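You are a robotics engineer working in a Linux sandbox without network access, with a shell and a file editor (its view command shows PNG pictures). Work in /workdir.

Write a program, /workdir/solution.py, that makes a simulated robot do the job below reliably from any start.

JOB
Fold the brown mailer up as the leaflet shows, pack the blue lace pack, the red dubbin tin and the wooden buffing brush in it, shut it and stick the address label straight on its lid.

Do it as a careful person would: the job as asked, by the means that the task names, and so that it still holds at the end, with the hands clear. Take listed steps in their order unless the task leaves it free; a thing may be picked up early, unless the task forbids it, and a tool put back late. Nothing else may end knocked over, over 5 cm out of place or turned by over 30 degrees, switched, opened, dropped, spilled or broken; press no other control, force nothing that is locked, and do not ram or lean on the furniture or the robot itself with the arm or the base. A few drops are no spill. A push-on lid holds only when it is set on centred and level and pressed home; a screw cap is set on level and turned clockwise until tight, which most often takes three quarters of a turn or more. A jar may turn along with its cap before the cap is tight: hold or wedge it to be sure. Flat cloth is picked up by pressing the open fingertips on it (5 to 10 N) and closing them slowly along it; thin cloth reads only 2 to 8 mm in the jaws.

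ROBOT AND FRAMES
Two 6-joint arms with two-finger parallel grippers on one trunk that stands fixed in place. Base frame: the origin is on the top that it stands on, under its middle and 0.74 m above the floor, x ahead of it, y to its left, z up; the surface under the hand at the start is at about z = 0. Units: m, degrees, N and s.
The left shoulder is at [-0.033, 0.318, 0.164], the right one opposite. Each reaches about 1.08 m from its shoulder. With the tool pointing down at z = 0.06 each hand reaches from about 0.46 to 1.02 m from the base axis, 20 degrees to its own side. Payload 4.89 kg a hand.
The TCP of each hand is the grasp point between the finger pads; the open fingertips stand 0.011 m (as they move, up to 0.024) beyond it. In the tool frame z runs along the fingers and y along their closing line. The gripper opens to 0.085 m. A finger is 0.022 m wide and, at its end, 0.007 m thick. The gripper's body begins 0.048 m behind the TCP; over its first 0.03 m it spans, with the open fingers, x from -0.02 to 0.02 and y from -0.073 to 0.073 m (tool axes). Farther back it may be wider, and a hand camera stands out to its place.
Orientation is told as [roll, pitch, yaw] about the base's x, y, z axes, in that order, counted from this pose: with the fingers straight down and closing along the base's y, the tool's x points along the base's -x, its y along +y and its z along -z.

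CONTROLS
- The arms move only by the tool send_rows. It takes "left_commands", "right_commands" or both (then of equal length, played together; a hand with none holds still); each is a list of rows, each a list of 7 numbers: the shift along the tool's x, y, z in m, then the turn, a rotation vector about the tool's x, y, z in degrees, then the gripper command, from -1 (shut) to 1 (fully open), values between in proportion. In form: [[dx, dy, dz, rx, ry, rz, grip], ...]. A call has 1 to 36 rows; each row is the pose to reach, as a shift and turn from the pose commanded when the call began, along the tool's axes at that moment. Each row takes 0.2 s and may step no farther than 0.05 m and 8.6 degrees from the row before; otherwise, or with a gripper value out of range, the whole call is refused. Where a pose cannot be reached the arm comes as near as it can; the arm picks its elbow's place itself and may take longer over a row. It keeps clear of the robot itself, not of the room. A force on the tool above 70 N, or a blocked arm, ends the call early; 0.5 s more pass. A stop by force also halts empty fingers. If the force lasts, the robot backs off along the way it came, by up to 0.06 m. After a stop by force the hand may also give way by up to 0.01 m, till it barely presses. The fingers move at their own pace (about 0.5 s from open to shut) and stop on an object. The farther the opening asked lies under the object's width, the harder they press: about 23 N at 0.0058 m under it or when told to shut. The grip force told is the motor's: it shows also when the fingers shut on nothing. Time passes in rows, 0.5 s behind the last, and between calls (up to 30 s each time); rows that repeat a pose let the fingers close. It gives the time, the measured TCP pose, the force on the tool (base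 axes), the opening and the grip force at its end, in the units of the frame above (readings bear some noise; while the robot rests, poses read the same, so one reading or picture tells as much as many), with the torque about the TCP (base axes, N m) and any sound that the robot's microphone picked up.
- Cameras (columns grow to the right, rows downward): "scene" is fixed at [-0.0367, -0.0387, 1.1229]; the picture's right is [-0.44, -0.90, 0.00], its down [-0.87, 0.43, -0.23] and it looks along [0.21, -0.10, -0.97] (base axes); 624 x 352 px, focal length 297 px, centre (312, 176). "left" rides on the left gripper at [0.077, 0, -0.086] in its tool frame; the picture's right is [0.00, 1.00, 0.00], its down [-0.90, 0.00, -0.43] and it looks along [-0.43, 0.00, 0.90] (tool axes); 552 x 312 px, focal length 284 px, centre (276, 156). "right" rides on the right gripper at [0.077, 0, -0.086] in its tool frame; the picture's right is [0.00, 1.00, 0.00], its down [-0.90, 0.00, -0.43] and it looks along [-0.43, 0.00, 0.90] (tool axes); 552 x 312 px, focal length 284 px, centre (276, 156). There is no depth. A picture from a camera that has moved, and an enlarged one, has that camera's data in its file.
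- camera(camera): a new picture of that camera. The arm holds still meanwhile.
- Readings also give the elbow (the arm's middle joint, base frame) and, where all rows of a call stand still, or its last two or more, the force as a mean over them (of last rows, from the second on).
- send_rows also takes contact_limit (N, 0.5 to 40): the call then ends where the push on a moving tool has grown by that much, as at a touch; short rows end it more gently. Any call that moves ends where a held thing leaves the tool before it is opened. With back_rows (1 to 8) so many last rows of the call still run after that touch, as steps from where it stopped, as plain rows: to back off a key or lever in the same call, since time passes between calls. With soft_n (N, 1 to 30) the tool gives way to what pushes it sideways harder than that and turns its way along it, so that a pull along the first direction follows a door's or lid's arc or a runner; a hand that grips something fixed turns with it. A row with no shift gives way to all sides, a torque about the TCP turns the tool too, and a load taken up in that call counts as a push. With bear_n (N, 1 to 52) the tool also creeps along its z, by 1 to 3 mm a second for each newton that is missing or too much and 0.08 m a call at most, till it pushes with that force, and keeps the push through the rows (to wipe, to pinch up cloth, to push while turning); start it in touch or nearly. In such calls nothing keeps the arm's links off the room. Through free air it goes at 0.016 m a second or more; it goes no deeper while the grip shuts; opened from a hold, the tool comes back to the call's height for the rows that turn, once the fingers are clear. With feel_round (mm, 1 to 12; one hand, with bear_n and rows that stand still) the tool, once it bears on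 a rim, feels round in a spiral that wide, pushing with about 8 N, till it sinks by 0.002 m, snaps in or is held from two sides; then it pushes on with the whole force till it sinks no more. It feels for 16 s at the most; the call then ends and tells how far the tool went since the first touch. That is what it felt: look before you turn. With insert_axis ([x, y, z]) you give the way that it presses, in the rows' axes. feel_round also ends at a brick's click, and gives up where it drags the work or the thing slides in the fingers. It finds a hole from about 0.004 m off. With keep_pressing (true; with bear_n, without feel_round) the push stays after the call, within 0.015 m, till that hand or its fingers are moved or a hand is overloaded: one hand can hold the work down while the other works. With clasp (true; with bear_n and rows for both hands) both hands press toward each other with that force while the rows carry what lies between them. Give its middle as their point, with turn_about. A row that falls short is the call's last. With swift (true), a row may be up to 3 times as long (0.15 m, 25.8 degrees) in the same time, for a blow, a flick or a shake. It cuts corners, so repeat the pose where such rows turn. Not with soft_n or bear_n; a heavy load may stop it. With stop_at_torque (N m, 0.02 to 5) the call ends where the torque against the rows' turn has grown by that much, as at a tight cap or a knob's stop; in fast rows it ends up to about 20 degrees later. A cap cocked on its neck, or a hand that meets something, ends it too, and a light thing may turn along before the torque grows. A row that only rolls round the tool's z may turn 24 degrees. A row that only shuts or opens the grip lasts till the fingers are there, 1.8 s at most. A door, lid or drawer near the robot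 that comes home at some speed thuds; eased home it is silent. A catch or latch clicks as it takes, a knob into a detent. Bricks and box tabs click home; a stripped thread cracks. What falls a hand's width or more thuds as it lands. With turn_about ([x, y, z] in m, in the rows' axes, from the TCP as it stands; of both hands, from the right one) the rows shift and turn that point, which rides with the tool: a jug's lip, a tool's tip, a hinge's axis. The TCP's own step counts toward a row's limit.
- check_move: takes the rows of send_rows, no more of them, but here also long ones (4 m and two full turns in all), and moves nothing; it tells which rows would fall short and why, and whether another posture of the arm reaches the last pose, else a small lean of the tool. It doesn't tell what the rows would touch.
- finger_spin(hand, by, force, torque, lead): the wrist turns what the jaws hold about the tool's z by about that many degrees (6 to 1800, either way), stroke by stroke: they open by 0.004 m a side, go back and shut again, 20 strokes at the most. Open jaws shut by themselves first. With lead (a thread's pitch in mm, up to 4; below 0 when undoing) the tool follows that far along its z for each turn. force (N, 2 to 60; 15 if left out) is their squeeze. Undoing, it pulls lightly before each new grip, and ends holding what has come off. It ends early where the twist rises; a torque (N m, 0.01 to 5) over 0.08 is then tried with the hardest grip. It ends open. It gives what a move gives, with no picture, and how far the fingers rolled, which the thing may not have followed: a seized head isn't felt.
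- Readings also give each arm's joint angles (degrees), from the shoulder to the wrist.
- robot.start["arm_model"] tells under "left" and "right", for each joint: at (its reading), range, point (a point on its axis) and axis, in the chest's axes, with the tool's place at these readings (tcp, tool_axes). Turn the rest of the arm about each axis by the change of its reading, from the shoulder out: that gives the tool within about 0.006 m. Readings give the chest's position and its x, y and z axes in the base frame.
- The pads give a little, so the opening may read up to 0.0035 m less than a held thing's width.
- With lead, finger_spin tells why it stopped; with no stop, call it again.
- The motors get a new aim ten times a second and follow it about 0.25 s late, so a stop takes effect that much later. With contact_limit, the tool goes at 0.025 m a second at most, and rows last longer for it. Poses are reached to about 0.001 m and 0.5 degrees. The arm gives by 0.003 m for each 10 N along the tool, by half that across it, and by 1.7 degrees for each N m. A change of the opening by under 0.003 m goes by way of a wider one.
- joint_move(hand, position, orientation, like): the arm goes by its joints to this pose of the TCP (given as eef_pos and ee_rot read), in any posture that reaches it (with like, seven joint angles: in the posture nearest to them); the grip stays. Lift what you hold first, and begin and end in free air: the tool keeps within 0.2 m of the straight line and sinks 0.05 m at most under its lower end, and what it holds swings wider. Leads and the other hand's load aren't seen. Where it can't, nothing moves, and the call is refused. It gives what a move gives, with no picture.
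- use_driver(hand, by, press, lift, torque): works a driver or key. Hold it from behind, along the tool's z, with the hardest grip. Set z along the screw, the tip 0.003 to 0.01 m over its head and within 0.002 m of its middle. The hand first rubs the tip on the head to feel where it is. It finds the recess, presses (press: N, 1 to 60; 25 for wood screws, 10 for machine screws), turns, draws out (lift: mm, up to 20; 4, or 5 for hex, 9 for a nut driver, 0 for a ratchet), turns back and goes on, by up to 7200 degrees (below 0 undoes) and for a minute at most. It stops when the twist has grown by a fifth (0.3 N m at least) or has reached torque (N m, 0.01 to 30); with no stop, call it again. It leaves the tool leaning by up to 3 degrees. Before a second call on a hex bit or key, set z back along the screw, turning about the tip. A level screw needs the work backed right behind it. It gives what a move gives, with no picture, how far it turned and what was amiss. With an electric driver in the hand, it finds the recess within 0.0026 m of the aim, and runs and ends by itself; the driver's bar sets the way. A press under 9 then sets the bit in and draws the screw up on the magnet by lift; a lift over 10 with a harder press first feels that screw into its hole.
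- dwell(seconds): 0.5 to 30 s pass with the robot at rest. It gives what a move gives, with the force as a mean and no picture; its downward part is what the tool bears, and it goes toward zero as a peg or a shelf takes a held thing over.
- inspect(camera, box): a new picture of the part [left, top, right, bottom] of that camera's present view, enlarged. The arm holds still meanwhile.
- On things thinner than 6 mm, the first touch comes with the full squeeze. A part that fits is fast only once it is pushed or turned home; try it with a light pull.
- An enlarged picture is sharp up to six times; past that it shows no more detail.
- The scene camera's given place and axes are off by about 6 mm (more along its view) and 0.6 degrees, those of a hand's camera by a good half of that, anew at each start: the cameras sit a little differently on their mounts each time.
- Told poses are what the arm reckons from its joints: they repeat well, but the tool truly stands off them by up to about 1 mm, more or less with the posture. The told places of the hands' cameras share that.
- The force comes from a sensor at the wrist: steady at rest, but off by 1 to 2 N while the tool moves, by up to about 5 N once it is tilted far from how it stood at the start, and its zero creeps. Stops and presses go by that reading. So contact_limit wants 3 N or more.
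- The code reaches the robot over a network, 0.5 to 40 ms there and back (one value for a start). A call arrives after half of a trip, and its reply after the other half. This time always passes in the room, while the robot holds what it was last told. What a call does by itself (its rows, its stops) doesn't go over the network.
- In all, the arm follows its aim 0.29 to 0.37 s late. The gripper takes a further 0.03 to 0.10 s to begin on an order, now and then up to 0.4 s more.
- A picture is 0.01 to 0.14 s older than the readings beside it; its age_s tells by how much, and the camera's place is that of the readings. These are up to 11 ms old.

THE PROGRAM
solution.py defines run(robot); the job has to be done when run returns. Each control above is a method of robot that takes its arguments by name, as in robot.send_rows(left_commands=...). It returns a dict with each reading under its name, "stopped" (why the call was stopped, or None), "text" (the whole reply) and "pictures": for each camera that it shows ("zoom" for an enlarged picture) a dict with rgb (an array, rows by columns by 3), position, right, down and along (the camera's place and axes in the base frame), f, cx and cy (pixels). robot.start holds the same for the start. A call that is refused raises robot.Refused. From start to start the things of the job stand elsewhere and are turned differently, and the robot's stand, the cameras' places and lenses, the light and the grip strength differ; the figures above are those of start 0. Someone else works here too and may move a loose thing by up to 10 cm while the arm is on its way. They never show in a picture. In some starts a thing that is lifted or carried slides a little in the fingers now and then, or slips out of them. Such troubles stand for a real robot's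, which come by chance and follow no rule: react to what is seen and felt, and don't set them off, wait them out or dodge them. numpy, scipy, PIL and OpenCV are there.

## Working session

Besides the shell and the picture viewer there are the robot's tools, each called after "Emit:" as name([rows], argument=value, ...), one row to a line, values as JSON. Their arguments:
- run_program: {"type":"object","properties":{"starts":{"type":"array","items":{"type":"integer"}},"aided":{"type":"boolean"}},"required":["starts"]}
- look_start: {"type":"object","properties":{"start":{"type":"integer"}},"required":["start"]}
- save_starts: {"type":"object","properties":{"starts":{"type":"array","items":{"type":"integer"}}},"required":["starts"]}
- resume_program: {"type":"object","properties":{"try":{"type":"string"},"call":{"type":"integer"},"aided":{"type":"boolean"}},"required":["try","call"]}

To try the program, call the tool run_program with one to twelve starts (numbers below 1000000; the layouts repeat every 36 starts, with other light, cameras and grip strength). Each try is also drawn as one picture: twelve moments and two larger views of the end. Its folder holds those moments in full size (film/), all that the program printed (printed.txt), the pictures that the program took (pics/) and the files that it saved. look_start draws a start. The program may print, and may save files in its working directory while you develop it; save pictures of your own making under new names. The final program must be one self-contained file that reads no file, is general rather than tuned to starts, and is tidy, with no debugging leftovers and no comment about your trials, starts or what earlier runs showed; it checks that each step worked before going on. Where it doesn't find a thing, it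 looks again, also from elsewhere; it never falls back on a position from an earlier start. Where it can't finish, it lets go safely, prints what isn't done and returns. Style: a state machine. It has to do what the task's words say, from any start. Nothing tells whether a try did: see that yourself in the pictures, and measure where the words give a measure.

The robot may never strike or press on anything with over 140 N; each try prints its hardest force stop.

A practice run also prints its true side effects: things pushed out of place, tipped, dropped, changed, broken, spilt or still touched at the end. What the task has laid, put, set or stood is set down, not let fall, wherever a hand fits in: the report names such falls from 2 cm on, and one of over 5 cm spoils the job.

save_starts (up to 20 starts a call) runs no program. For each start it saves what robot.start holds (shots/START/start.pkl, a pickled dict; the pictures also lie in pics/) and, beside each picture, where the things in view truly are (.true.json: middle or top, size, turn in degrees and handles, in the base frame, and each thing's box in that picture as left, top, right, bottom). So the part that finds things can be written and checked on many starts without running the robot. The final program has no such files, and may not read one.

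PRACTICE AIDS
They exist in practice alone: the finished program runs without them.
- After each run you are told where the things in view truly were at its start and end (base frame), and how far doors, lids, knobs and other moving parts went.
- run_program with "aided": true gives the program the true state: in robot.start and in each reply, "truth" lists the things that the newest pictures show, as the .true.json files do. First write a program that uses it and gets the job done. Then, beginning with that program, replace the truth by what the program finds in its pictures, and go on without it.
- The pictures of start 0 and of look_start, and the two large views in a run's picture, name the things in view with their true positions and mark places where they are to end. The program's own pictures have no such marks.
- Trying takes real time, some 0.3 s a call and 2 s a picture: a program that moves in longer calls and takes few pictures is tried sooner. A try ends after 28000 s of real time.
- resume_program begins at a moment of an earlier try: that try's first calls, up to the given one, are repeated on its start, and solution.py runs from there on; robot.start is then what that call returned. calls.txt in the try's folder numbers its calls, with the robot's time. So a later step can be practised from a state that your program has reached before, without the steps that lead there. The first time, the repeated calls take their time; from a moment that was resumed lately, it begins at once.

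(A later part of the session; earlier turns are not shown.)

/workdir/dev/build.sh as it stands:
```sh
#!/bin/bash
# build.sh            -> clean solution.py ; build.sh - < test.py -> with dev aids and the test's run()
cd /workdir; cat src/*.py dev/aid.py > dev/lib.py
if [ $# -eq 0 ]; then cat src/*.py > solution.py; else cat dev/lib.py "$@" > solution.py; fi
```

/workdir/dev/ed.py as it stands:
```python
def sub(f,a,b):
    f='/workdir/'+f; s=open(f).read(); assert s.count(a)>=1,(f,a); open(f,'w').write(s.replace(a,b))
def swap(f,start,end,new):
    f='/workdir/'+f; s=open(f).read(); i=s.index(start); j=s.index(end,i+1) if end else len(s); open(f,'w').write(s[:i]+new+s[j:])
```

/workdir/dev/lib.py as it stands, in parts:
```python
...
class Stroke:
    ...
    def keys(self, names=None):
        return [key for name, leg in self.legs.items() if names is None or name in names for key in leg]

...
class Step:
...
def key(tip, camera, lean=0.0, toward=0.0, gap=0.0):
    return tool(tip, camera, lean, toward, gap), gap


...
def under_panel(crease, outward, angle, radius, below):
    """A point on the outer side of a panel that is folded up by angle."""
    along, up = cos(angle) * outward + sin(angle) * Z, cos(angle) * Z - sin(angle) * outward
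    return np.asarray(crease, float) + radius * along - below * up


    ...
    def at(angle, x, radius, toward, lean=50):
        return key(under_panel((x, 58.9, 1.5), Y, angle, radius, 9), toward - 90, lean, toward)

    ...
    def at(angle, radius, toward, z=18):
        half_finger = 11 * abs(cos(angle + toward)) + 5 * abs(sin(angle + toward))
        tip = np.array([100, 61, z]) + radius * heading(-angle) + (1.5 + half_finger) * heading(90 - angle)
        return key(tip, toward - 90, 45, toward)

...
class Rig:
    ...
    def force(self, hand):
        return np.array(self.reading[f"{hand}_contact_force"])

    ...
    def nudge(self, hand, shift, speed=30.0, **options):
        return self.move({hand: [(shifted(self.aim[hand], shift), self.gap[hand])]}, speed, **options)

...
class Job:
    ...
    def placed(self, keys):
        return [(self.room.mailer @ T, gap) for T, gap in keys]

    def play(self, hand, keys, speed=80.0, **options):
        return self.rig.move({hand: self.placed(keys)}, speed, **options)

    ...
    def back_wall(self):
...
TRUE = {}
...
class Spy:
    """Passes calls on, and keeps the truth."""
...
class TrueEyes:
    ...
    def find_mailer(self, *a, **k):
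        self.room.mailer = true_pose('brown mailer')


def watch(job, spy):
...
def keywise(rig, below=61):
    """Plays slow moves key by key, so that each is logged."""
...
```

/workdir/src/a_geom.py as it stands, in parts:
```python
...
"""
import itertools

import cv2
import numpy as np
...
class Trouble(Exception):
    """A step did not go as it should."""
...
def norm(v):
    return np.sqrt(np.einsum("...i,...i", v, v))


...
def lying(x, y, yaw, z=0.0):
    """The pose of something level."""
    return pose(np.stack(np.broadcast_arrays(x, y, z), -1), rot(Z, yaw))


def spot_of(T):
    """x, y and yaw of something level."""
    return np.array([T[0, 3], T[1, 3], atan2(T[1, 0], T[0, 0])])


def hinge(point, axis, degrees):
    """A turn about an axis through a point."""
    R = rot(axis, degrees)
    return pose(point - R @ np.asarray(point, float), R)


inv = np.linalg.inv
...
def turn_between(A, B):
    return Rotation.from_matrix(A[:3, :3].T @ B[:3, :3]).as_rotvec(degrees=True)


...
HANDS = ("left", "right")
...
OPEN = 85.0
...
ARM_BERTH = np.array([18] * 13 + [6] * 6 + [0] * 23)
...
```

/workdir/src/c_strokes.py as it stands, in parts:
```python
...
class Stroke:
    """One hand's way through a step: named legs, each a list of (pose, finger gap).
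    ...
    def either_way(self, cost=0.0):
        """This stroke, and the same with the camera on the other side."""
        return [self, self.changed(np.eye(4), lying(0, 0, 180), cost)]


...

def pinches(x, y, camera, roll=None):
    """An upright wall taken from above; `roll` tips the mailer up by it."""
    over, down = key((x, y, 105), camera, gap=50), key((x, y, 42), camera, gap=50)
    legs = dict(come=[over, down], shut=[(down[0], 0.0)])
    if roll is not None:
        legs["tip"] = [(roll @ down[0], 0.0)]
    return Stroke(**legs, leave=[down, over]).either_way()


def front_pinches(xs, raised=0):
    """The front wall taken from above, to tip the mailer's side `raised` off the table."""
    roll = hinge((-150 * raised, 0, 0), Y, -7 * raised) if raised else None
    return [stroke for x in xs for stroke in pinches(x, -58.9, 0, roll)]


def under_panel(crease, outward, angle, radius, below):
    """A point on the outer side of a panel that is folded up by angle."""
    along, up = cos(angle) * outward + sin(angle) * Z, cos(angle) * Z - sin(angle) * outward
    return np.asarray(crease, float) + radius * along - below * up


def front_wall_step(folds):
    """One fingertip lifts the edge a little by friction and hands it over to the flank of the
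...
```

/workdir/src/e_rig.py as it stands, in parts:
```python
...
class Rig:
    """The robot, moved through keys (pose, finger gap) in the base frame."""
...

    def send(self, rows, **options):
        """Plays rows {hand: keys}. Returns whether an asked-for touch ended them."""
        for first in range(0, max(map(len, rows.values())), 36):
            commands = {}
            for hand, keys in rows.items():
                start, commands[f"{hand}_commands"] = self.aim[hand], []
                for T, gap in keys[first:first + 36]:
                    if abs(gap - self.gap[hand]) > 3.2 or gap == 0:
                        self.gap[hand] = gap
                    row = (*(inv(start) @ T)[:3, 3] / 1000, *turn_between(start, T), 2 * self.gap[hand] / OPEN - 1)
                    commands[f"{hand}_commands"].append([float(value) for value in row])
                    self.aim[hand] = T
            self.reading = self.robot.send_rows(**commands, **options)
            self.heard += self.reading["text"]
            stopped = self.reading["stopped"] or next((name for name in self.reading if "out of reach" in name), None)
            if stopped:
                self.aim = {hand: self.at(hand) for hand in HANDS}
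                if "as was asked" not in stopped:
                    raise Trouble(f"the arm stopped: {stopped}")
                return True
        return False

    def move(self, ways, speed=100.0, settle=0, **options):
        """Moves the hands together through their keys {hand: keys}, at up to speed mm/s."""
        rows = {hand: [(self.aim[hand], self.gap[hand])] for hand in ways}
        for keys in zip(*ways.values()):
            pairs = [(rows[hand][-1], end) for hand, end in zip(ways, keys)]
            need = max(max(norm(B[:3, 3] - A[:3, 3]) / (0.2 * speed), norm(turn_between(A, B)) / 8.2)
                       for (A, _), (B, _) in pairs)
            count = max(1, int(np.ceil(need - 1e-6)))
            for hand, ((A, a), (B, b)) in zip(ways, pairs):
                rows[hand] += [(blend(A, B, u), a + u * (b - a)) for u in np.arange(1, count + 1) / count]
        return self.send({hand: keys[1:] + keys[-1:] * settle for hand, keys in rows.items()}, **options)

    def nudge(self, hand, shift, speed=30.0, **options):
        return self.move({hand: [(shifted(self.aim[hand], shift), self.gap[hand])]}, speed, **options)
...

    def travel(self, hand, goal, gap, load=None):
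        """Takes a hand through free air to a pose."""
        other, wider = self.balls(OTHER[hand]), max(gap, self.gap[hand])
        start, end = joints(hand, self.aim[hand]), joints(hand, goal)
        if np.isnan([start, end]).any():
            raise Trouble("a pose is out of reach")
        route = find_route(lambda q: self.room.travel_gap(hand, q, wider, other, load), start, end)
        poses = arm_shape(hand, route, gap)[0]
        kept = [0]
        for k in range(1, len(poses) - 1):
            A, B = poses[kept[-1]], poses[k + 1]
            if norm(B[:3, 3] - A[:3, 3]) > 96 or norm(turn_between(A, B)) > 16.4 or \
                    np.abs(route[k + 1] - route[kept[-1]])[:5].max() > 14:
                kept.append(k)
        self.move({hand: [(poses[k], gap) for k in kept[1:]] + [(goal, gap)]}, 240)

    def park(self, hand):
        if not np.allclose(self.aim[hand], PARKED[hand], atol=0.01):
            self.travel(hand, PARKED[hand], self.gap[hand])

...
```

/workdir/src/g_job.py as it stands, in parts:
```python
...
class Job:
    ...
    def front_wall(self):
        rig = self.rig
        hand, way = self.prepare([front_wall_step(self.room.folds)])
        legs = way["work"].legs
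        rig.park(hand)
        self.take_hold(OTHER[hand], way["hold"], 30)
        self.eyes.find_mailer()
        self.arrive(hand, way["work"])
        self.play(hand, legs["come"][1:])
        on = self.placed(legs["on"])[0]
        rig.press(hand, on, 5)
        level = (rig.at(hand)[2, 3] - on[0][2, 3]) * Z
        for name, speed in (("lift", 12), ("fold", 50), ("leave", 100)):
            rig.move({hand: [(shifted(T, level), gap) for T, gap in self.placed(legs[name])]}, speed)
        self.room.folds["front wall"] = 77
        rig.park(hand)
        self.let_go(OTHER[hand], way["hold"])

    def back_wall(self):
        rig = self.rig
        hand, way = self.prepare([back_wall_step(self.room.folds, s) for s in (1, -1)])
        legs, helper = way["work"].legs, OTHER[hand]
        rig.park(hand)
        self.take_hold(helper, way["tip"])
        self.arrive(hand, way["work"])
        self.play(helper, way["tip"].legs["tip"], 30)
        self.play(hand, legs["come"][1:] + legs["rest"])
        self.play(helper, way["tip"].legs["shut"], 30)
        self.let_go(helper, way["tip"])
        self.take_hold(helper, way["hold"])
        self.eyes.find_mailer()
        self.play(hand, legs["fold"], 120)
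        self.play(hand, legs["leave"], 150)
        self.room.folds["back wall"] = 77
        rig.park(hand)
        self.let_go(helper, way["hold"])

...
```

Emit:
resume_program(try="023_start1", call=8, aided=true)

```text
start 1: the program ran to its end; ended at 60 s after 32 calls; force stops 0; side effects: none; picture: runs/025_start1/film.png
truly, at the start (base frame, m): brown mailer middle [0.246, 0.246, 0.002], turned 89.0 degrees; blue lace pack middle [0.102, 0.734, 0.018], turned -110.0 degrees; brown mailer inside top [0.242, 0.246, 0.003], turned 89.0 degrees; red dubbin tin middle [0.187, 0.704, 0.018], turned -114.0 degrees; wooden buffing brush middle [0.275, 0.684, 0.019], turned -103.0 degrees; address label middle [0.214, -0.086, 0.075], turned 124.0 degrees; brown mailer left front ear middle [0.34, 0.118, 0.002], turned to -0.0 degrees (shut 90.0, open 0.0); brown mailer left inner wall middle [0.242, 0.021, 0.002], turned to 0.0 degrees (shut 90.0, open 0.0); goods board middle [0.188, 0.709, 0.005], turned -106.0 degrees; brown mailer left wall top middle [0.243, 0.062, 0.002], turned to 0.0 degrees (shut 90.0, open 0.0); brown mailer left outer wall middle [0.244, 0.104, 0.002], turned to -0.0 degrees (shut 90.0, open 0.0); brown mailer front wall middle [0.344, 0.244, 0.002], turned to 0.0 degrees (shut 90.0, open 0.0); label feeder middle [0.184, -0.106, 0.038], turned 124.0 degrees; brown mailer left back ear middle [0.148, 0.121, 0.002], turned to 0.0 degrees (shut 90.0, open 0.0); brown mailer right front ear middle [0.345, 0.371, 0.002], turned to -0.0 degrees (shut 90.0, open 0.0); brown mailer right inner wall middle [0.25, 0.471, 0.002], turned to 0.0 degrees (shut 90.0, open 0.0)
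truly, at the end (base frame, m): brown mailer middle [0.244, 0.247, 0.002], turned 90.0 degrees; blue lace pack middle [0.102, 0.734, 0.018], turned -110.0 degrees; brown mailer inside top [0.24, 0.247, 0.003], turned 90.0 degrees; red dubbin tin middle [0.187, 0.704, 0.018], turned -114.0 degrees; address label middle [0.214, -0.086, 0.075], turned 124.0 degrees; brown mailer back wall middle [0.147, 0.247, 0.002], turned to 0.0 degrees (shut 90.0, open 0.0); brown mailer left back ear middle [0.149, 0.12, 0.002], turned to 0.0 degrees (shut 90.0, open 0.0); brown mailer left outer wall middle [0.245, 0.105, 0.002], turned to 0.0 degrees (shut 90.0, open 0.0); brown mailer front wall middle [0.317, 0.248, 0.037], turned to 69.3 degrees (shut 90.0, open 0.0); brown mailer left front ear middle [0.317, 0.121, 0.036], turned to -0.9 degrees (shut 90.0, open 0.0); brown mailer left wall top middle [0.245, 0.064, 0.002], turned to -0.0 degrees (shut 90.0, open 0.0); brown mailer lid middle [0.051, 0.246, 0.002], turned to -0.0 degrees (shut 90.0, open 0.0); brown mailer left lid wing middle [0.052, 0.126, 0.002], turned to 0.0 degrees (shut 90.0, open 0.0); brown mailer right back ear middle [0.147, 0.373, 0.002], turned to 0.0 degrees (shut 90.0, open 0.0); brown mailer left inner wall middle [0.245, 0.022, 0.002], turned to -0.0 degrees (shut 90.0, open 0.0); brown mailer right outer wall middle [0.244, 0.389, 0.002], turned to 0.0 degrees (shut 90.0, open 0.0)
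truly, parts that move: brown mailer left front ear turns from 90 (shut) to 0 (open) degrees: -0 at the start, -5.1 to -0 on the way, -0.9 at the end; brown mailer left inner wall turns from 90 (shut) to 0 (open) degrees: 0 at the start, 0 to 0 on the way, -0 at the end; brown mailer left wall top turns from 90 (shut) to 0 (open) degrees: 0 at the start, 0 to 0 on the way, -0 at the end; brown mailer left outer wall turns from 90 (shut) to 0 (open) degrees: -0 at the start, -0 to -0 on the way, 0 at the end; brown mailer front wall turns from 90 (shut) to 0 (open) degrees: 0 at the start, 0 to 137.9 on the way, 69.3 at the end; brown mailer left back ear turns from 90 (shut) to 0 (open) degrees: 0 at the start, 0 to 0 on the way, 0 at the end; brown mailer right front ear turns from 90 (shut) to 0 (open) degrees: -0 at the start, -5.1 to -0 on the way, -0.9 at the end; brown mailer right inner wall turns from 90 (shut) to 0 (open) degrees: 0 at the start, 0 to 0 on the way, 0 at the end
#3 t24 r[-45,35,12] F[0,0,0] g85
#4 t26 r[-45,36,3] F[-5,0,18] g86
#5 t27 r[-45,36,3] F[-6,1,26] g86
#7 t30 l[56,-158,7] F[0,0,0] g50
#8 t32 l[56,-158,0] F[-1,0,3] g50
#9 t33 l[56,-158,0] F[-1,1,6] g50
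#10 t34 l[56,-155,0] F[0,0,1] g50
#11 t35 l[57,-148,1] F[3,-9,0] g50
#12 t36 l[57,-148,1] F[3,-8,0] g50
#13 t37 l[57,-148,3] F[4,-8,0] g50 fw=3
#14 t38 l[56,-147,5] F[1,-4,-1] g50 fw=6
#15 t39 l[55,-144,5] F[0,-7,-1] g50
#16 t40 l[54,-147,5] F[2,-11,0] g49
#17 t41 l[54,-146,9] F[0,-8,-2] g50 fw=12 dM[1,2,1,0]
#18 t42 l[56,-141,12] F[3,-10,-1] g49 fw=14
#19 t43 l[56,-137,25] F[2,-9,0] g49 fw=24
#20 t44 l[55,-131,36] F[1,-7,0] g50 fw=34
#21 t45 l[55,-123,46] F[2,-6,1] g50 fw=43
#22 t46 l[55,-114,54] F[1,-6,2] g50 fw=53
#23 t47 l[55,-103,61] F[2,-4,3] g50 fw=63
#24 t48 l[55,-88,58] F[0,-3,2] g50 fw=75
#25 t50 l[55,-72,59] F[-1,-2,0] g50 fw=87
#26 t50 l[55,-57,58] F[0,-4,2] g50 fw=101
#27 t52 l[54,-43,52] F[0,-3,2] g50 fw=116
#28 t53 l[55,-33,45] F[-1,-3,2] g50 fw=129
#29 t54 l[54,-26,39] F[-1,-5,6] g50 fw=138 lfe=-5 rfe=-5
#30 t56 l[55,-133,98] F[0,0,0] g50 fw=69 lfe=-1 rfe=-1
#32 t60 r[-45,36,46] F[1,0,-1] g85
FRONT
```

```bash
cd /workdir
tail -3 runs/025_start1/calls.txt; dev/build.sh - <<'EOF'
Eyes=TrueEyes
def run(robot):
    spy=Spy(robot); TRUE.setdefault('mailer leaflet',dict(centre=[-0.275,0.3],yaw=90))
    TRUE.setdefault('label feeder',dict(centre=[0.184,-0.106],yaw=124)); TRUE.setdefault('goods board',dict(centre=[0.188,0.709],yaw=-106))
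    j=Job(spy); j.room.table=[-395,395]; j.eyes.find_mailer(); watch(j,spy); keywise(j.rig,121)
    j.room.folds['front wall']=70
    j.rig.keywise=False
    prep=j.prepare
    def p(s):
        w=prep(s); j.rig.keywise=True; print('at',spot_of(j.room.mailer)); return w
    j.prepare=p
    j.back_wall(); print('BACK')
EOF

```

```text
38 56.3 s send_rows
39 58.4 s send_rows
40 59.6 s send_rows
```

Emit:
resume_program(try="025_start1", call=40, aided=true)

```text
start 1: the program crashed; ended at 146 s after 25 calls; force stops 0; side effects: none; picture: runs/026_start1/film.png
truly, at the start (base frame, m): brown mailer middle [0.246, 0.246, 0.002], turned 89.0 degrees; blue lace pack middle [0.102, 0.734, 0.018], turned -110.0 degrees; brown mailer inside top [0.242, 0.246, 0.003], turned 89.0 degrees; red dubbin tin middle [0.187, 0.704, 0.018], turned -114.0 degrees; wooden buffing brush middle [0.275, 0.684, 0.019], turned -103.0 degrees; address label middle [0.214, -0.086, 0.075], turned 124.0 degrees; brown mailer left front ear middle [0.34, 0.118, 0.002], turned to -0.0 degrees (shut 90.0, open 0.0); brown mailer left inner wall middle [0.242, 0.021, 0.002], turned to 0.0 degrees (shut 90.0, open 0.0); goods board middle [0.188, 0.709, 0.005], turned -106.0 degrees; brown mailer left wall top middle [0.243, 0.062, 0.002], turned to 0.0 degrees (shut 90.0, open 0.0); brown mailer left outer wall middle [0.244, 0.104, 0.002], turned to -0.0 degrees (shut 90.0, open 0.0); brown mailer front wall middle [0.344, 0.244, 0.002], turned to 0.0 degrees (shut 90.0, open 0.0); label feeder middle [0.184, -0.106, 0.038], turned 124.0 degrees; brown mailer left back ear middle [0.148, 0.121, 0.002], turned to 0.0 degrees (shut 90.0, open 0.0); brown mailer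 right front ear middle [0.345, 0.371, 0.002], turned to -0.0 degrees (shut 90.0, open 0.0); brown mailer right inner wall middle [0.25, 0.471, 0.002], turned to 0.0 degrees (shut 90.0, open 0.0)
truly, at the end (base frame, m): brown mailer middle [0.328, 0.334, 0.002], turned 130.0 degrees; blue lace pack middle [0.102, 0.734, 0.018], turned -110.0 degrees; brown mailer inside top [0.325, 0.331, 0.003], turned 130.0 degrees; red dubbin tin middle [0.187, 0.704, 0.018], turned -114.0 degrees; wooden buffing brush middle [0.275, 0.684, 0.019], turned -103.0 degrees; address label middle [0.214, -0.086, 0.075], turned 124.0 degrees; brown mailer front wall middle [0.391, 0.387, 0.032], turned to 52.8 degrees (shut 90.0, open 0.0); brown mailer back wall middle [0.254, 0.27, 0.002], turned to -0.4 degrees (shut 90.0, open 0.0); brown mailer left outer wall middle [0.42, 0.225, 0.002], turned to -0.2 degrees (shut 90.0, open 0.0); brown mailer left front ear middle [0.472, 0.29, 0.031], turned to -0.9 degrees (shut 90.0, open 0.0); brown mailer left back ear middle [0.337, 0.175, 0.002], turned to 0.0 degrees (shut 90.0, open 0.0); brown mailer left wall top middle [0.447, 0.193, 0.001], turned to 0.0 degrees (shut 90.0, open 0.0); brown mailer right front ear middle [0.309, 0.483, 0.031], turned to -0.9 degrees (shut 90.0, open 0.0); brown mailer lid middle [0.181, 0.209, 0.002], turned to 0.2 degrees (shut 90.0, open 0.0); brown mailer right outer wall middle [0.237, 0.442, 0.002], turned to -0.0 degrees (shut 90.0, open 0.0); brown mailer left inner wall middle [0.474, 0.162, 0.001], turned to 0.0 degrees (shut 90.0, open 0.0)
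truly, parts that move: brown mailer left front ear turns from 90 (shut) to 0 (open) degrees: -0 at the start, -5.1 to -0 on the way, -0.9 at the end; brown mailer left inner wall turns from 90 (shut) to 0 (open) degrees: 0 at the start, 0 to 0 on the way, 0 at the end; brown mailer left wall top turns from 90 (shut) to 0 (open) degrees: 0 at the start, 0 to 0 on the way, 0 at the end; brown mailer left outer wall turns from 90 (shut) to 0 (open) degrees: -0 at the start, -0.2 to -0 on the way, -0.2 at the end; brown mailer front wall turns from 90 (shut) to 0 (open) degrees: 0 at the start, 0 to 137.9 on the way, 52.8 at the end; brown mailer left back ear turns from 90 (shut) to 0 (open) degrees: 0 at the start, 0 to 0 on the way, 0 at the end; brown mailer right front ear turns from 90 (shut) to 0 (open) degrees: -0 at the start, -5.1 to -0 on the way, -0.9 at the end; brown mailer right inner wall turns from 90 (shut) to 0 (open) degrees: 0 at the start, 0 to 0 on the way, -0 at the end
#1 t74 fw=69
#3 t79 l[-61,-58,43] F[0,0,1] g50 fw=37 dM[1,23,0,0]
#4 t81 l[-61,-58,40] F[0,0,1] g0 fw=52
#5 t86 l[34,-118,39] F[0,0,1] g0 dM[74,-70,37,0]
#6 t88 l[-59,-58,42] F[0,-1,1] g50 dM[-26,-112,-71,0]
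#7 t89 l[-59,-59,106] F[-1,0,0] g50
#8 t99 dM[0,0,0,0]
#9 t100 l[-60,-58,42] F[0,0,1] g50
#10 t102 l[-60,-58,39] F[0,0,1] g0
#11 t105 l[-42,-14,39] F[0,0,0] g0 dM[4,-9,2,0]
#12 t107 l[-59,-59,43] F[0,0,1] g50 dM[-40,-101,-70,0]
#13 t108 l[-59,-59,106] F[0,0,0] g50
#14 t118 dM[0,0,0,0]
#15 t119 l[-60,-58,42] F[0,0,1] g50
#16 t120 l[-60,-58,39] F[0,0,1] g0
#17 t124 l[-55,1,39] F[0,0,0] g0 dM[-3,-10,1,0]
#18 t125 l[-59,-59,42] F[0,0,0] g50 dM[-53,-113,-71,0]
#19 t127 l[-59,-59,105] F[0,0,0] g50
#20 t137 dM[0,0,0,0]
#21 t139 l[-60,-58,42] F[0,0,1] g50
#22 t140 l[-60,-58,39] F[0,0,1] g0
#23 t144 l[-41,18,39] F[0,0,1] g0
#24 t145 l[-59,-59,42] F[0,0,1] g50 dM[-63,-104,-72,0]
#25 t146 l[-59,-59,106] F[0,0,0] g50
Traceback (most recent call last):
  File "solution.py", line 1072, in run
    j.back_wall(); print('BACK')
    ~~~~~~~~~~~^^
  File "solution.py", line 928, in back_wall
    hand, way = self.prepare([back_wall_step(self.room.folds, s) for s in (1, -1)])
                ~~~~~~~~~~~~^^^^^^^^^^^^^^^^^^^^^^^^^^^^^^^^^^^^^^^^^^^^^^^^^^^^^^^
  File "solution.py", line 1070, in p
    w=prep(s); j.rig.keywise=True; print('at',spot_of(j.room.mailer)); return w
  File "solution.py", line 906, in prepare
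    raise Trouble("the mailer does not come to where there is room")
<run_path>.Trouble: the mailer does not come to where there is room
```

```bash
cd /workdir && dev/build.sh - <<'EOF'
Eyes=TrueEyes
def run(robot):
    spy=Spy(robot); j=Job(spy); j.eyes.find_mailer(); rig=j.rig
    def k(a,r,below): 
        p=under_panel((55,-58.9,1.5),-Y,a,r,below); return key(p+(0,-11*np.sign(below),0),270,gap=50)
    if norm(turn_between(rig.at('left'),j.placed([k(60,58,1.5)])[0][0]))>90:
        k0=k; k=lambda *a:(k0(*a)[0]@lying(0,0,180),50)
    fw=lambda:TRUE['front wall']['now']
    def fold(a,wait=0):
        j.play('left',[k(b,58,1.5) for b in np.linspace(55,a,5)],80,settle=1); m=fw(); F=rig.force('left')@j.room.mailer[:3,:3]
        if wait: spy.dwell(seconds=wait)
        j.play('left',[k(b,58,1.5) for b in np.linspace(a,55,5)]+[k(40,85,1.5)],80,settle=2); print('fold',m,F,'rest',fw())
    def back(y):
        j.play('left',[key((55,-150,90),270,gap=50) if 0 else k(50,130,1.5),k(100,95,-1.5),k(110,25,-1.5)],120)
        rig.nudge('left',j.room.mailer[:3,1]*y,50,settle=1); m=fw(); F=rig.force('left')@j.room.mailer[:3,:3]
        rig.nudge('left',-j.room.mailer[:3,1]*y,50,settle=2); print('back',m,F,'rest',fw())
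        j.play('left',[k(100,95,-1.5),k(50,130,1.5),k(30,90,1.5)],120)
    j.play('left',[k(50,70,1.5)]); print(fw())
    fold(143); fold(143,20); back(-50); back(-62); back(-72); fold(95); fold(120); fold(143); fold(155); fold(165)
EOF

```

```text
(no output)
```

Emit:
resume_program(try="025_start1", call=38, aided=true)

```text
start 1: the program crashed; ended at 145 s after 26 calls; force stops 0; side effects: kit box is still touched; kit box front is still touched; picture: runs/027_start1/film.png
truly, at the start (base frame, m): brown mailer middle [0.246, 0.246, 0.002], turned 89.0 degrees; blue lace pack middle [0.102, 0.734, 0.018], turned -110.0 degrees; brown mailer inside top [0.242, 0.246, 0.003], turned 89.0 degrees; red dubbin tin middle [0.187, 0.704, 0.018], turned -114.0 degrees; wooden buffing brush middle [0.275, 0.684, 0.019], turned -103.0 degrees; address label middle [0.214, -0.086, 0.075], turned 124.0 degrees; brown mailer left front ear middle [0.34, 0.118, 0.002], turned to -0.0 degrees (shut 90.0, open 0.0); brown mailer left inner wall middle [0.242, 0.021, 0.002], turned to 0.0 degrees (shut 90.0, open 0.0); goods board middle [0.188, 0.709, 0.005], turned -106.0 degrees; brown mailer left wall top middle [0.243, 0.062, 0.002], turned to 0.0 degrees (shut 90.0, open 0.0); brown mailer left outer wall middle [0.244, 0.104, 0.002], turned to -0.0 degrees (shut 90.0, open 0.0); brown mailer front wall middle [0.344, 0.244, 0.002], turned to 0.0 degrees (shut 90.0, open 0.0); label feeder middle [0.184, -0.106, 0.038], turned 124.0 degrees; brown mailer left back ear middle [0.148, 0.121, 0.002], turned to 0.0 degrees (shut 90.0, open 0.0); brown mailer right front ear middle [0.345, 0.371, 0.002], turned to -0.0 degrees (shut 90.0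, open 0.0); brown mailer right inner wall middle [0.25, 0.471, 0.002], turned to 0.0 degrees (shut 90.0, open 0.0)
truly, at the end (base frame, m): brown mailer middle [0.243, 0.249, 0.002], turned 91.0 degrees; blue lace pack middle [0.102, 0.734, 0.018], turned -110.0 degrees; brown mailer inside top [0.239, 0.249, 0.003], turned 91.0 degrees; red dubbin tin middle [0.187, 0.704, 0.018], turned -114.0 degrees; wooden buffing brush middle [0.275, 0.684, 0.019], turned -103.0 degrees; address label middle [0.214, -0.086, 0.075], turned 124.0 degrees; brown mailer front wall middle [0.278, 0.249, 0.032], turned to 127.5 degrees (shut 90.0, open 0.0); brown mailer back wall middle [0.145, 0.247, 0.002], turned to 0.0 degrees (shut 90.0, open 0.0); brown mailer right front ear middle [0.28, 0.375, 0.034], turned to -9.7 degrees (shut 90.0, open 0.0); brown mailer left outer wall middle [0.245, 0.107, 0.002], turned to 0.0 degrees (shut 90.0, open 0.0); brown mailer left back ear middle [0.149, 0.121, 0.002], turned to 0.0 degrees (shut 90.0, open 0.0); brown mailer left front ear middle [0.285, 0.123, 0.034], turned to -9.7 degrees (shut 90.0, open 0.0); brown mailer right outer wall middle [0.24, 0.391, 0.002], turned to 0.0 degrees (shut 90.0, open 0.0); brown mailer lid middle [0.049, 0.245, 0.002], turned to -0.0 degrees (shut 90.0, open 0.0); brown mailer left lid wing middle [0.052, 0.125, 0.002], turned to 0.0 degrees (shut 90.0, open 0.0); brown mailer right inner wall middle [0.239, 0.474, 0.002], turned to -0.0 degrees (shut 90.0, open 0.0)
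truly, parts that move: brown mailer left front ear turns from 90 (shut) to 0 (open) degrees: -0 at the start, -24 to -0 on the way, -9.7 at the end; brown mailer left inner wall turns from 90 (shut) to 0 (open) degrees: 0 at the start, 0 to 0 on the way, -0 at the end; brown mailer left wall top turns from 90 (shut) to 0 (open) degrees: 0 at the start, 0 to 0 on the way, -0 at the end; brown mailer left outer wall turns from 90 (shut) to 0 (open) degrees: -0 at the start, -0 to -0 on the way, 0 at the end; brown mailer front wall turns from 90 (shut) to 0 (open) degrees: 0 at the start, 0 to 146.4 on the way, 127.5 at the end; brown mailer left back ear turns from 90 (shut) to 0 (open) degrees: 0 at the start, 0 to 0 on the way, 0 at the end; brown mailer right front ear turns from 90 (shut) to 0 (open) degrees: -0 at the start, -24 to -0 on the way, -9.7 at the end; brown mailer right inner wall turns from 90 (shut) to 0 (open) degrees: 0 at the start, 0 to 0 on the way, -0 at the end
69.3
fold 139.5 [-0.5 -7.4  4.2] rest 74.2
fold 139.2 [ 0.5 -7.7  3.8] rest 82.9
back 28.7 [0.4 1.2 1.7] rest 54.1
back 23.4 [-0.5  1.2  1.5] rest 48.4
back 19.4 [0.3 0.4 1.6] rest 44.3
fold 95.3 [-0.9 -1.9  1.1] rest 60.9
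fold 120.1 [ 0.3 -2.8  0.6] rest 61.4
fold 139.5 [ 0.5 -7.7  4.7] rest 70.7
Traceback (most recent call last):
  File "solution.py", line 1079, in run
    fold(143); fold(143,20); back(-50); back(-62); back(-72); fold(95); fold(120); fold(143); fold(155); fold(165)
                                                                                              ~~~~^^^^^
  File "solution.py", line 1072, in fold
    j.play('left',[k(b,58,1.5) for b in np.linspace(a,55,5)]+[k(40,85,1.5)],80,settle=2); print('fold',m,F,'rest',fw())
    ~~~~~~^^^^^^^^^^^^^^^^^^^^^^^^^^^^^^^^^^^^^^^^^^^^^^^^^^^^^^^^^^^^^^^^^^^^^^^^^^^^^^
  File "solution.py", line 860, in play
    return self.rig.move({hand: self.placed(keys)}, speed, **options)
           ~~~~~~~~~~~~~^^^^^^^^^^^^^^^^^^^^^^^^^^^^^^^^^^^^^^^^^^^^^
  File "solution.py", line 806, in move
    return self.send({hand: keys[1:] + keys[-1:] * settle for hand, keys in rows.items()}, **options)
           ~~~~~~~~~^^^^^^^^^^^^^^^^^^^^^^^^^^^^^^^^^^^^^^^^^^^^^^^^^^^^^^^^^^^^^^^^^^^^^^^^^^^^^^^^^
  File "solution.py", line 792, in send
    raise Trouble(f"the arm stopped: {stopped}")
<run_path>.Trouble: the arm stopped: stopped in row 5 (left hand): the held thing left the tool; the commanded pose is now the measured one
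```

```bash
cd /workdir && python3 - <<'EOF'
import sys; sys.path.insert(0,'dev')
from ed import *
swap('src/e_rig.py','    def send(','    def move(','''    def send(self, rows, **options):
        """Plays rows {hand: keys}. Returns whether an asked-for touch ended them."""
        done = 0
        while done < max(map(len, rows.values())):
            commands = {f"{hand}_commands": self.commands(hand, keys[done:done + 36]) for hand, keys in rows.items()}
            self.reading = self.robot.send_rows(**commands, **options)
            self.heard += self.reading["text"]
            stopped = self.reading["stopped"] or next(
                (text for name, text in self.reading.items() if "out of reach" in name), None)
            if not stopped:
                done += 36
                continue
            self.aim.update({hand: self.at(hand) for hand in HANDS})
            if "as was asked" in stopped:
                return True
            if "left the tool" not in stopped:
                raise Trouble(f"the arm stopped: {stopped}")
            # Card that springs off the fingers ends a call too: go on from there.
            done += int(re.search(r"\\d+|$", stopped)[0] or 36) - 1
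            rest = {hand: keys[min(done, len(keys) - 1):] for hand, keys in rows.items()}
            self.gap.update({hand: keys[0][1] for hand, keys in rest.items()})
            return self.move(rest, 245, **options)
        return False

    def commands(self, hand, keys):
        start, rows = self.aim[hand], []
        for T, gap in keys:
            if abs(gap - self.gap[hand]) > 3.2 or gap == 0:
                self.gap[hand] = gap
            row = (*(inv(start) @ T)[:3, 3] / 1000, *turn_between(start, T), 2 * self.gap[hand] / OPEN - 1)
            rows.append([float(value) for value in row])
            self.aim[hand] = T
        return rows

''')
sub('src/a_geom.py','import itertools\n','import itertools\nimport re\n')
EOF
dev/build.sh - <<'EOF'
Eyes=TrueEyes
def run(robot):
    spy=Spy(robot); j=Job(spy); j.eyes.find_mailer(); rig=j.rig
    def k(a,r,below): 
        p=under_panel((55,-58.9,1.5),-Y,a,r,below); return key(p+(0,-11*np.sign(below),0),270,gap=50)
    if norm(turn_between(rig.at('left'),j.placed([k(60,58,1.5)])[0][0]))>90:
        k0=k; k=lambda *a:(k0(*a)[0]@lying(0,0,180),50)
    fw=lambda:TRUE['front wall']['now']
    def fold(a,wait=0,n=1):
        j.play('left',[k(b,58,1.5) for b in np.linspace(55,a,5)],80,settle=1); m=fw()
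        for i in range(n*(wait>0)):
            rig.reading=spy.dwell(seconds=wait); print('  F',rig.force('left')@j.room.mailer[:3,:3],fw())
        j.play('left',[k(b,58,1.5) for b in np.linspace(a,55,5)]+[k(40,85,1.5)],80,settle=2); print('fold',m,wait,n,'rest',fw(),rig.force('left')@j.room.mailer[:3,:3])
    j.play('left',[k(50,70,1.5)]); print(fw())
    fold(100,30); fold(120,30); fold(135,5); fold(135,10); fold(135,30,3); spy.dwell(seconds=30); print(fw()); spy.dwell(seconds=30); print(fw()); fold(143,30,2)
EOF
```

```text
(no output)
```

Emit:
resume_program(try="025_start1", call=38, aided=true)

```text
start 1: the program ran to its end; ended at 385 s after 24 calls; force stops 0; side effects: kit box is still touched; picture: runs/028_start1/film.png
truly, at the start (base frame, m): brown mailer middle [0.246, 0.246, 0.002], turned 89.0 degrees; blue lace pack middle [0.102, 0.734, 0.018], turned -110.0 degrees; brown mailer inside top [0.242, 0.246, 0.003], turned 89.0 degrees; red dubbin tin middle [0.187, 0.704, 0.018], turned -114.0 degrees; wooden buffing brush middle [0.275, 0.684, 0.019], turned -103.0 degrees; address label middle [0.214, -0.086, 0.075], turned 124.0 degrees; brown mailer left front ear middle [0.34, 0.118, 0.002], turned to -0.0 degrees (shut 90.0, open 0.0); brown mailer left inner wall middle [0.242, 0.021, 0.002], turned to 0.0 degrees (shut 90.0, open 0.0); goods board middle [0.188, 0.709, 0.005], turned -106.0 degrees; brown mailer left wall top middle [0.243, 0.062, 0.002], turned to 0.0 degrees (shut 90.0, open 0.0); brown mailer left outer wall middle [0.244, 0.104, 0.002], turned to -0.0 degrees (shut 90.0, open 0.0); brown mailer front wall middle [0.344, 0.244, 0.002], turned to 0.0 degrees (shut 90.0, open 0.0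); label feeder middle [0.184, -0.106, 0.038], turned 124.0 degrees; brown mailer left back ear middle [0.148, 0.121, 0.002], turned to 0.0 degrees (shut 90.0, open 0.0); brown mailer right front ear middle [0.345, 0.371, 0.002], turned to -0.0 degrees (shut 90.0, open 0.0); brown mailer right inner wall middle [0.25, 0.471, 0.002], turned to 0.0 degrees (shut 90.0, open 0.0)
truly, at the end (base frame, m): brown mailer middle [0.244, 0.249, 0.002], turned 91.0 degrees; blue lace pack middle [0.102, 0.734, 0.018], turned -110.0 degrees; brown mailer inside top [0.24, 0.249, 0.003], turned 91.0 degrees; red dubbin tin middle [0.187, 0.704, 0.018], turned -114.0 degrees; wooden buffing brush middle [0.275, 0.684, 0.019], turned -103.0 degrees; address label middle [0.214, -0.086, 0.075], turned 124.0 degrees; brown mailer back wall middle [0.146, 0.248, 0.002], turned to 0.0 degrees (shut 90.0, open 0.0); brown mailer front wall middle [0.307, 0.25, 0.04], turned to 83.2 degrees (shut 90.0, open 0.0); brown mailer left back ear middle [0.149, 0.121, 0.002], turned to 0.1 degrees (shut 90.0, open 0.0); brown mailer left outer wall middle [0.245, 0.107, 0.002], turned to 0.1 degrees (shut 90.0, open 0.0); brown mailer right front ear middle [0.306, 0.376, 0.038], turned to -0.9 degrees (shut 90.0, open 0.0); brown mailer left front ear middle [0.309, 0.123, 0.038], turned to -0.9 degrees (shut 90.0, open 0.0); brown mailer lid middle [0.05, 0.246, 0.002], turned to -0.0 degrees (shut 90.0, open 0.0); brown mailer left lid wing middle [0.052, 0.126, 0.002], turned to 0.0 degrees (shut 90.0, open 0.0); brown mailer right outer wall middle [0.242, 0.391, 0.002], turned to 0.0 degrees (shut 90.0, open 0.0); brown mailer right back ear middle [0.146, 0.374, 0.002], turned to 0.0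 degrees (shut 90.0, open 0.0)
truly, parts that move: brown mailer left front ear turns from 90 (shut) to 0 (open) degrees: -0 at the start, -9.5 to -0 on the way, -0.9 at the end; brown mailer left inner wall turns from 90 (shut) to 0 (open) degrees: 0 at the start, 0 to 0 on the way, -0 at the end; brown mailer left wall top turns from 90 (shut) to 0 (open) degrees: 0 at the start, 0 to 0 on the way, 0 at the end; brown mailer left outer wall turns from 90 (shut) to 0 (open) degrees: -0 at the start, -0 to 0.1 on the way, 0.1 at the end; brown mailer front wall turns from 90 (shut) to 0 (open) degrees: 0 at the start, 0 to 139.7 on the way, 83.2 at the end; brown mailer left back ear turns from 90 (shut) to 0 (open) degrees: 0 at the start, 0 to 0.1 on the way, 0.1 at the end; brown mailer right front ear turns from 90 (shut) to 0 (open) degrees: -0 at the start, -9.5 to -0 on the way, -0.9 at the end; brown mailer right inner wall turns from 90 (shut) to 0 (open) degrees: 0 at the start, 0 to 0 on the way, 0 at the end
69.3
  F [ 0.3 -1.7  0.6] 99.5
fold 99.5 30 1 rest 69.3 [ 0.2 -0.4  0.9]
  F [ 0.4 -2.3  1.4] 119.6
fold 119.6 30 1 rest 69.3 [ 0.1 -0.2  0.2]
  F [-0.2 -3.1  1.5] 133.9
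fold 133.8 5 1 rest 76.7 [-0.   0.1  0.6]
  F [ 0.8 -2.4  1.5] 133.9
fold 133.9 10 1 rest 77.7 [-0.3  0.2  0.6]
  F [ 0.6 -2.   1.9] 134.1
  F [ 0.9 -2.   1.8] 134.1
  F [ 0.6 -1.9  1.8] 134.1
fold 134.1 30 3 rest 77.9 [-0.2  0.4  0.5]
77.9
77.9
  F [ 1.4 -4.9  4.6] 139.7
  F [ 1.7 -4.3  4.9] 139.7
fold 139.4 30 2 rest 83.2 [0.5 0.  1.2]
```

```bash
cd /workdir
python3 - <<'EOF'
import sys; sys.path.insert(0,'dev')
from ed import *
swap('src/c_strokes.py','def pinches(','def under_panel(','''def front_pinches(xs, raised=0):
    """The front wall taken from above, to tip the mailer's side `raised` off the table."""
    strokes = []
    for x in xs:
        over, astride, down = (key((x, y, z), 0, gap=60) for y, z in ((-68, 100), (-68, 60), (-58.9, 44)))
        legs = dict(come=[over, astride, down], shut=[(down[0], 0.0)])
        if raised:
            legs["tip"] = [(hinge((-150 * raised, 0, 0), Y, -7 * raised) @ down[0], 0.0)]
        strokes += Stroke(**legs, leave=[down, astride, over]).either_way()
    return strokes


''')
sub('src/e_rig.py','''    def travel(''','''    def dwell(self, seconds):
        self.reading = self.robot.dwell(seconds=seconds)

    def travel(''')
sub('src/g_job.py','''self.placed(legs[name])]}, speed)
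''','''self.placed(legs[name])]}, speed)
            if name == "fold":
                rig.dwell(4)
''')
sub('src/g_job.py','''        self.play(hand, legs["fold"], 120)
''','''        self.play(hand, legs["fold"], 120)
        rig.dwell(4)
''')
sub('src/g_job.py','"] = 77','"] = 81')
EOF
cat > dev/t_head.py <<'EOF'
Eyes=TrueEyes
def setup(robot,folds,below=121):
    spy=Spy(robot); TRUE.setdefault('mailer leaflet',dict(centre=[-0.275,0.3],yaw=90))
    TRUE.setdefault('label feeder',dict(centre=[0.184,-0.106],yaw=124)); TRUE.setdefault('goods board',dict(centre=[0.188,0.709],yaw=-106))
    j=Job(spy); j.room.table=[-395,395]; j.eyes.find_mailer(); watch(j,spy); keywise(j.rig,below)
    j.room.folds.update(folds); j.rig.keywise=False
    prep=j.prepare
    def p(s):
        j.rig.keywise=False; w=prep(s); j.rig.keywise=True; print('at',spot_of(j.room.mailer)); return w
    j.prepare=p
    return j,spy
EOF
dev/build.sh dev/t_head.py - <<'EOF'
def run(robot):
    j,spy=setup(robot,{'front wall':81}); rig=j.rig; M=j.room.mailer[:3,:3]
    rig.dwell(4); rig.nudge('left',M@(0,-30,20),80); rig.nudge('left',M@(0,-60,0),80); rig.nudge('left',M@(0,-20,60),120); rig.park('left'); rig.nudge('right',100*Z,150)
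    j.back_wall(); print('BACK')
EOF
```

```text
(no output)
```

Emit:
resume_program(try="025_start1", call=37, aided=true)

```text
start 1: the program ran to its end; ended at 145 s after 42 calls; force stops 0; side effects: none; picture: runs/029_start1/film.png
truly, at the start (base frame, m): brown mailer middle [0.246, 0.246, 0.002], turned 89.0 degrees; blue lace pack middle [0.102, 0.734, 0.018], turned -110.0 degrees; brown mailer inside top [0.242, 0.246, 0.003], turned 89.0 degrees; red dubbin tin middle [0.187, 0.704, 0.018], turned -114.0 degrees; wooden buffing brush middle [0.275, 0.684, 0.019], turned -103.0 degrees; address label middle [0.214, -0.086, 0.075], turned 124.0 degrees; brown mailer left front ear middle [0.34, 0.118, 0.002], turned to -0.0 degrees (shut 90.0, open 0.0); brown mailer left inner wall middle [0.242, 0.021, 0.002], turned to 0.0 degrees (shut 90.0, open 0.0); goods board middle [0.188, 0.709, 0.005], turned -106.0 degrees; brown mailer left wall top middle [0.243, 0.062, 0.002], turned to 0.0 degrees (shut 90.0, open 0.0); brown mailer left outer wall middle [0.244, 0.104, 0.002], turned to -0.0 degrees (shut 90.0, open 0.0); brown mailer front wall middle [0.344, 0.244, 0.002], turned to 0.0 degrees (shut 90.0, open 0.0); label feeder middle [0.184, -0.106, 0.038], turned 124.0 degrees; brown mailer left back ear middle [0.148, 0.121, 0.002], turned to 0.0 degrees (shut 90.0, open 0.0); brown mailer right front ear middle [0.345, 0.371, 0.002], turned to -0.0 degrees (shut 90.0, open 0.0); brown mailer right inner wall middle [0.25, 0.471, 0.002], turned to 0.0 degrees (shut 90.0, open 0.0)
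truly, at the end (base frame, m): brown mailer middle [0.321, 0.207, 0.002], turned -164.0 degrees; blue lace pack middle [0.102, 0.734, 0.018], turned -110.0 degrees; brown mailer inside top [0.322, 0.203, 0.003], turned -164.0 degrees; red dubbin tin middle [0.187, 0.704, 0.018], turned -114.0 degrees; wooden buffing brush middle [0.275, 0.684, 0.019], turned -103.0 degrees; address label middle [0.214, -0.086, 0.075], turned 124.0 degrees; brown mailer right inner wall middle [0.105, 0.144, 0.002], turned to 0.6 degrees (shut 90.0, open 0.0); brown mailer right wall top middle [0.145, 0.155, 0.002], turned to -0.2 degrees (shut 90.0, open 0.0); brown mailer right outer wall middle [0.185, 0.167, 0.002], turned to -0.5 degrees (shut 90.0, open 0.0); brown mailer right front ear middle [0.181, 0.235, 0.039], turned to -0.8 degrees (shut 90.0, open 0.0); brown mailer right back ear middle [0.227, 0.079, 0.003], turned to 1.1 degrees (shut 90.0, open 0.0); brown mailer right lid wing middle [0.26, -0.012, 0.003], turned to 1.3 degrees (shut 90.0, open 0.0); brown mailer front wall middle [0.302, 0.271, 0.039], turned to 79.0 degrees (shut 90.0, open 0.0); brown mailer back wall middle [0.349, 0.114, 0.002], turned to -0.0 degrees (shut 90.0, open 0.0); label feeder middle [0.184, -0.106, 0.038], turned 124.0 degrees; brown mailer lid middle [0.376, 0.022, 0.002], turned to -0.1 degrees (shut 90.0, open 0.0)
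truly, parts that move: brown mailer left front ear turns from 90 (shut) to 0 (open) degrees: -0 at the start, -7.2 to -0 on the way, -0.8 at the end; brown mailer left inner wall turns from 90 (shut) to 0 (open) degrees: 0 at the start, 0 to 0 on the way, -0 at the end; brown mailer left wall top turns from 90 (shut) to 0 (open) degrees: 0 at the start, -1.4 to 0 on the way, -1.3 at the end; brown mailer left outer wall turns from 90 (shut) to 0 (open) degrees: -0 at the start, -1.2 to 0.2 on the way, -1.2 at the end; brown mailer front wall turns from 90 (shut) to 0 (open) degrees: 0 at the start, 0 to 138.6 on the way, 79 at the end; brown mailer left back ear turns from 90 (shut) to 0 (open) degrees: 0 at the start, -0.3 to 0.2 on the way, -0.3 at the end; brown mailer right front ear turns from 90 (shut) to 0 (open) degrees: -0 at the start, -7.2 to -0 on the way, -0.8 at the end; brown mailer right inner wall turns from 90 (shut) to 0 (open) degrees: 0 at the start, 0 to 7.5 on the way, 0.6 at the end
#2 t59 l[53,-58,56] F[0,0,0] g50 fw=104
#3 t61 l[53,-118,57] F[-1,0,0] g50 fw=79
#4 t62 l[52,-138,116] F[0,0,0] g50
#6 t65 r[-46,35,91] F[0,0,-1] g85
#9 t87 l[-61,-57,41] F[1,0,1] g60
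#10 t88 l[-61,-57,36] F[0,0,0] g3 fw=90 dM[0,2,0,0]
#11 t94 l[34,-117,35] F[0,0,1] g3 dM[-40,-78,108,0]
#12 t95 l[-58,-59,41] F[0,0,1] g60 fw=80 dM[2,-1,0,0]
#13 t97 l[-58,-68,97] F[0,0,0] g60
at [ 322.  207. -162.]
#14 t98 dM[0,0,0,0]
#15 t99 l[-43,-67,58] F[0,0,1] g60
#16 t100 l[-44,-59,41] F[0,0,0] g60
#17 t102 l[-43,-59,36] F[0,0,1] g3 fw=90
#19 t107 l[-37,-59,59] F[0,-1,0] g3 dM[2,-1,0,7]
#20 t108 r[-108,311,-4] F[-1,-1,0] g0
#21 t109 r[-69,301,-4] F[-1,-1,0] g0
#22 t110 r[-69,301,1] F[0,-1,0] g0
#23 t112 l[-43,-58,36] F[1,0,0] g3 bw=2 fw=92 l=2 dM[0,0,-1,2]
#24 t113 l[-43,-58,41] F[0,0,0] g60 fw=79
#25 t115 l[-43,-68,97] F[-1,0,0] g60
#27 t118 l[224,-2,9] F[0,0,1] g85
#28 t120 l[224,-1,2] F[2,-4,30] g86
#29 t121 r[-67,293,42] F[-1,-2,0] g0 bw=5 l=4 riw=3 row=2 rwt=3 dM[2,-1,0,8]
#30 t122 r[-66,270,99] F[-2,0,0] g0 bw=7 riw=8 rwt=8 dM[8,0,0,17]
#31 t123 r[-64,233,148] F[0,-1,0] g0 bw=-0 l=-0 riw=1 row=-1 rwt=-0 dM[0,0,0,0]
#32 t125 r[-62,185,186] F[-1,-1,0] g0
#33 t126 r[-61,130,209] F[0,-1,1] g0
#34 t127 r[-54,70,190] F[0,-1,1] g0
#35 t128 r[-54,33,152] F[0,0,1] g0
#36 t129 r[-55,8,120] F[0,-1,1] g0
#37 t130 r[-55,-19,99] F[0,-1,1] g0
#38 t131 r[-55,-41,79] F[0,-1,1] g0
#40 t139 r[-53,193,260] F[0,-1,1] g0
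#42 t146 l[224,-2,43] F[0,0,0] g85
BACK
```

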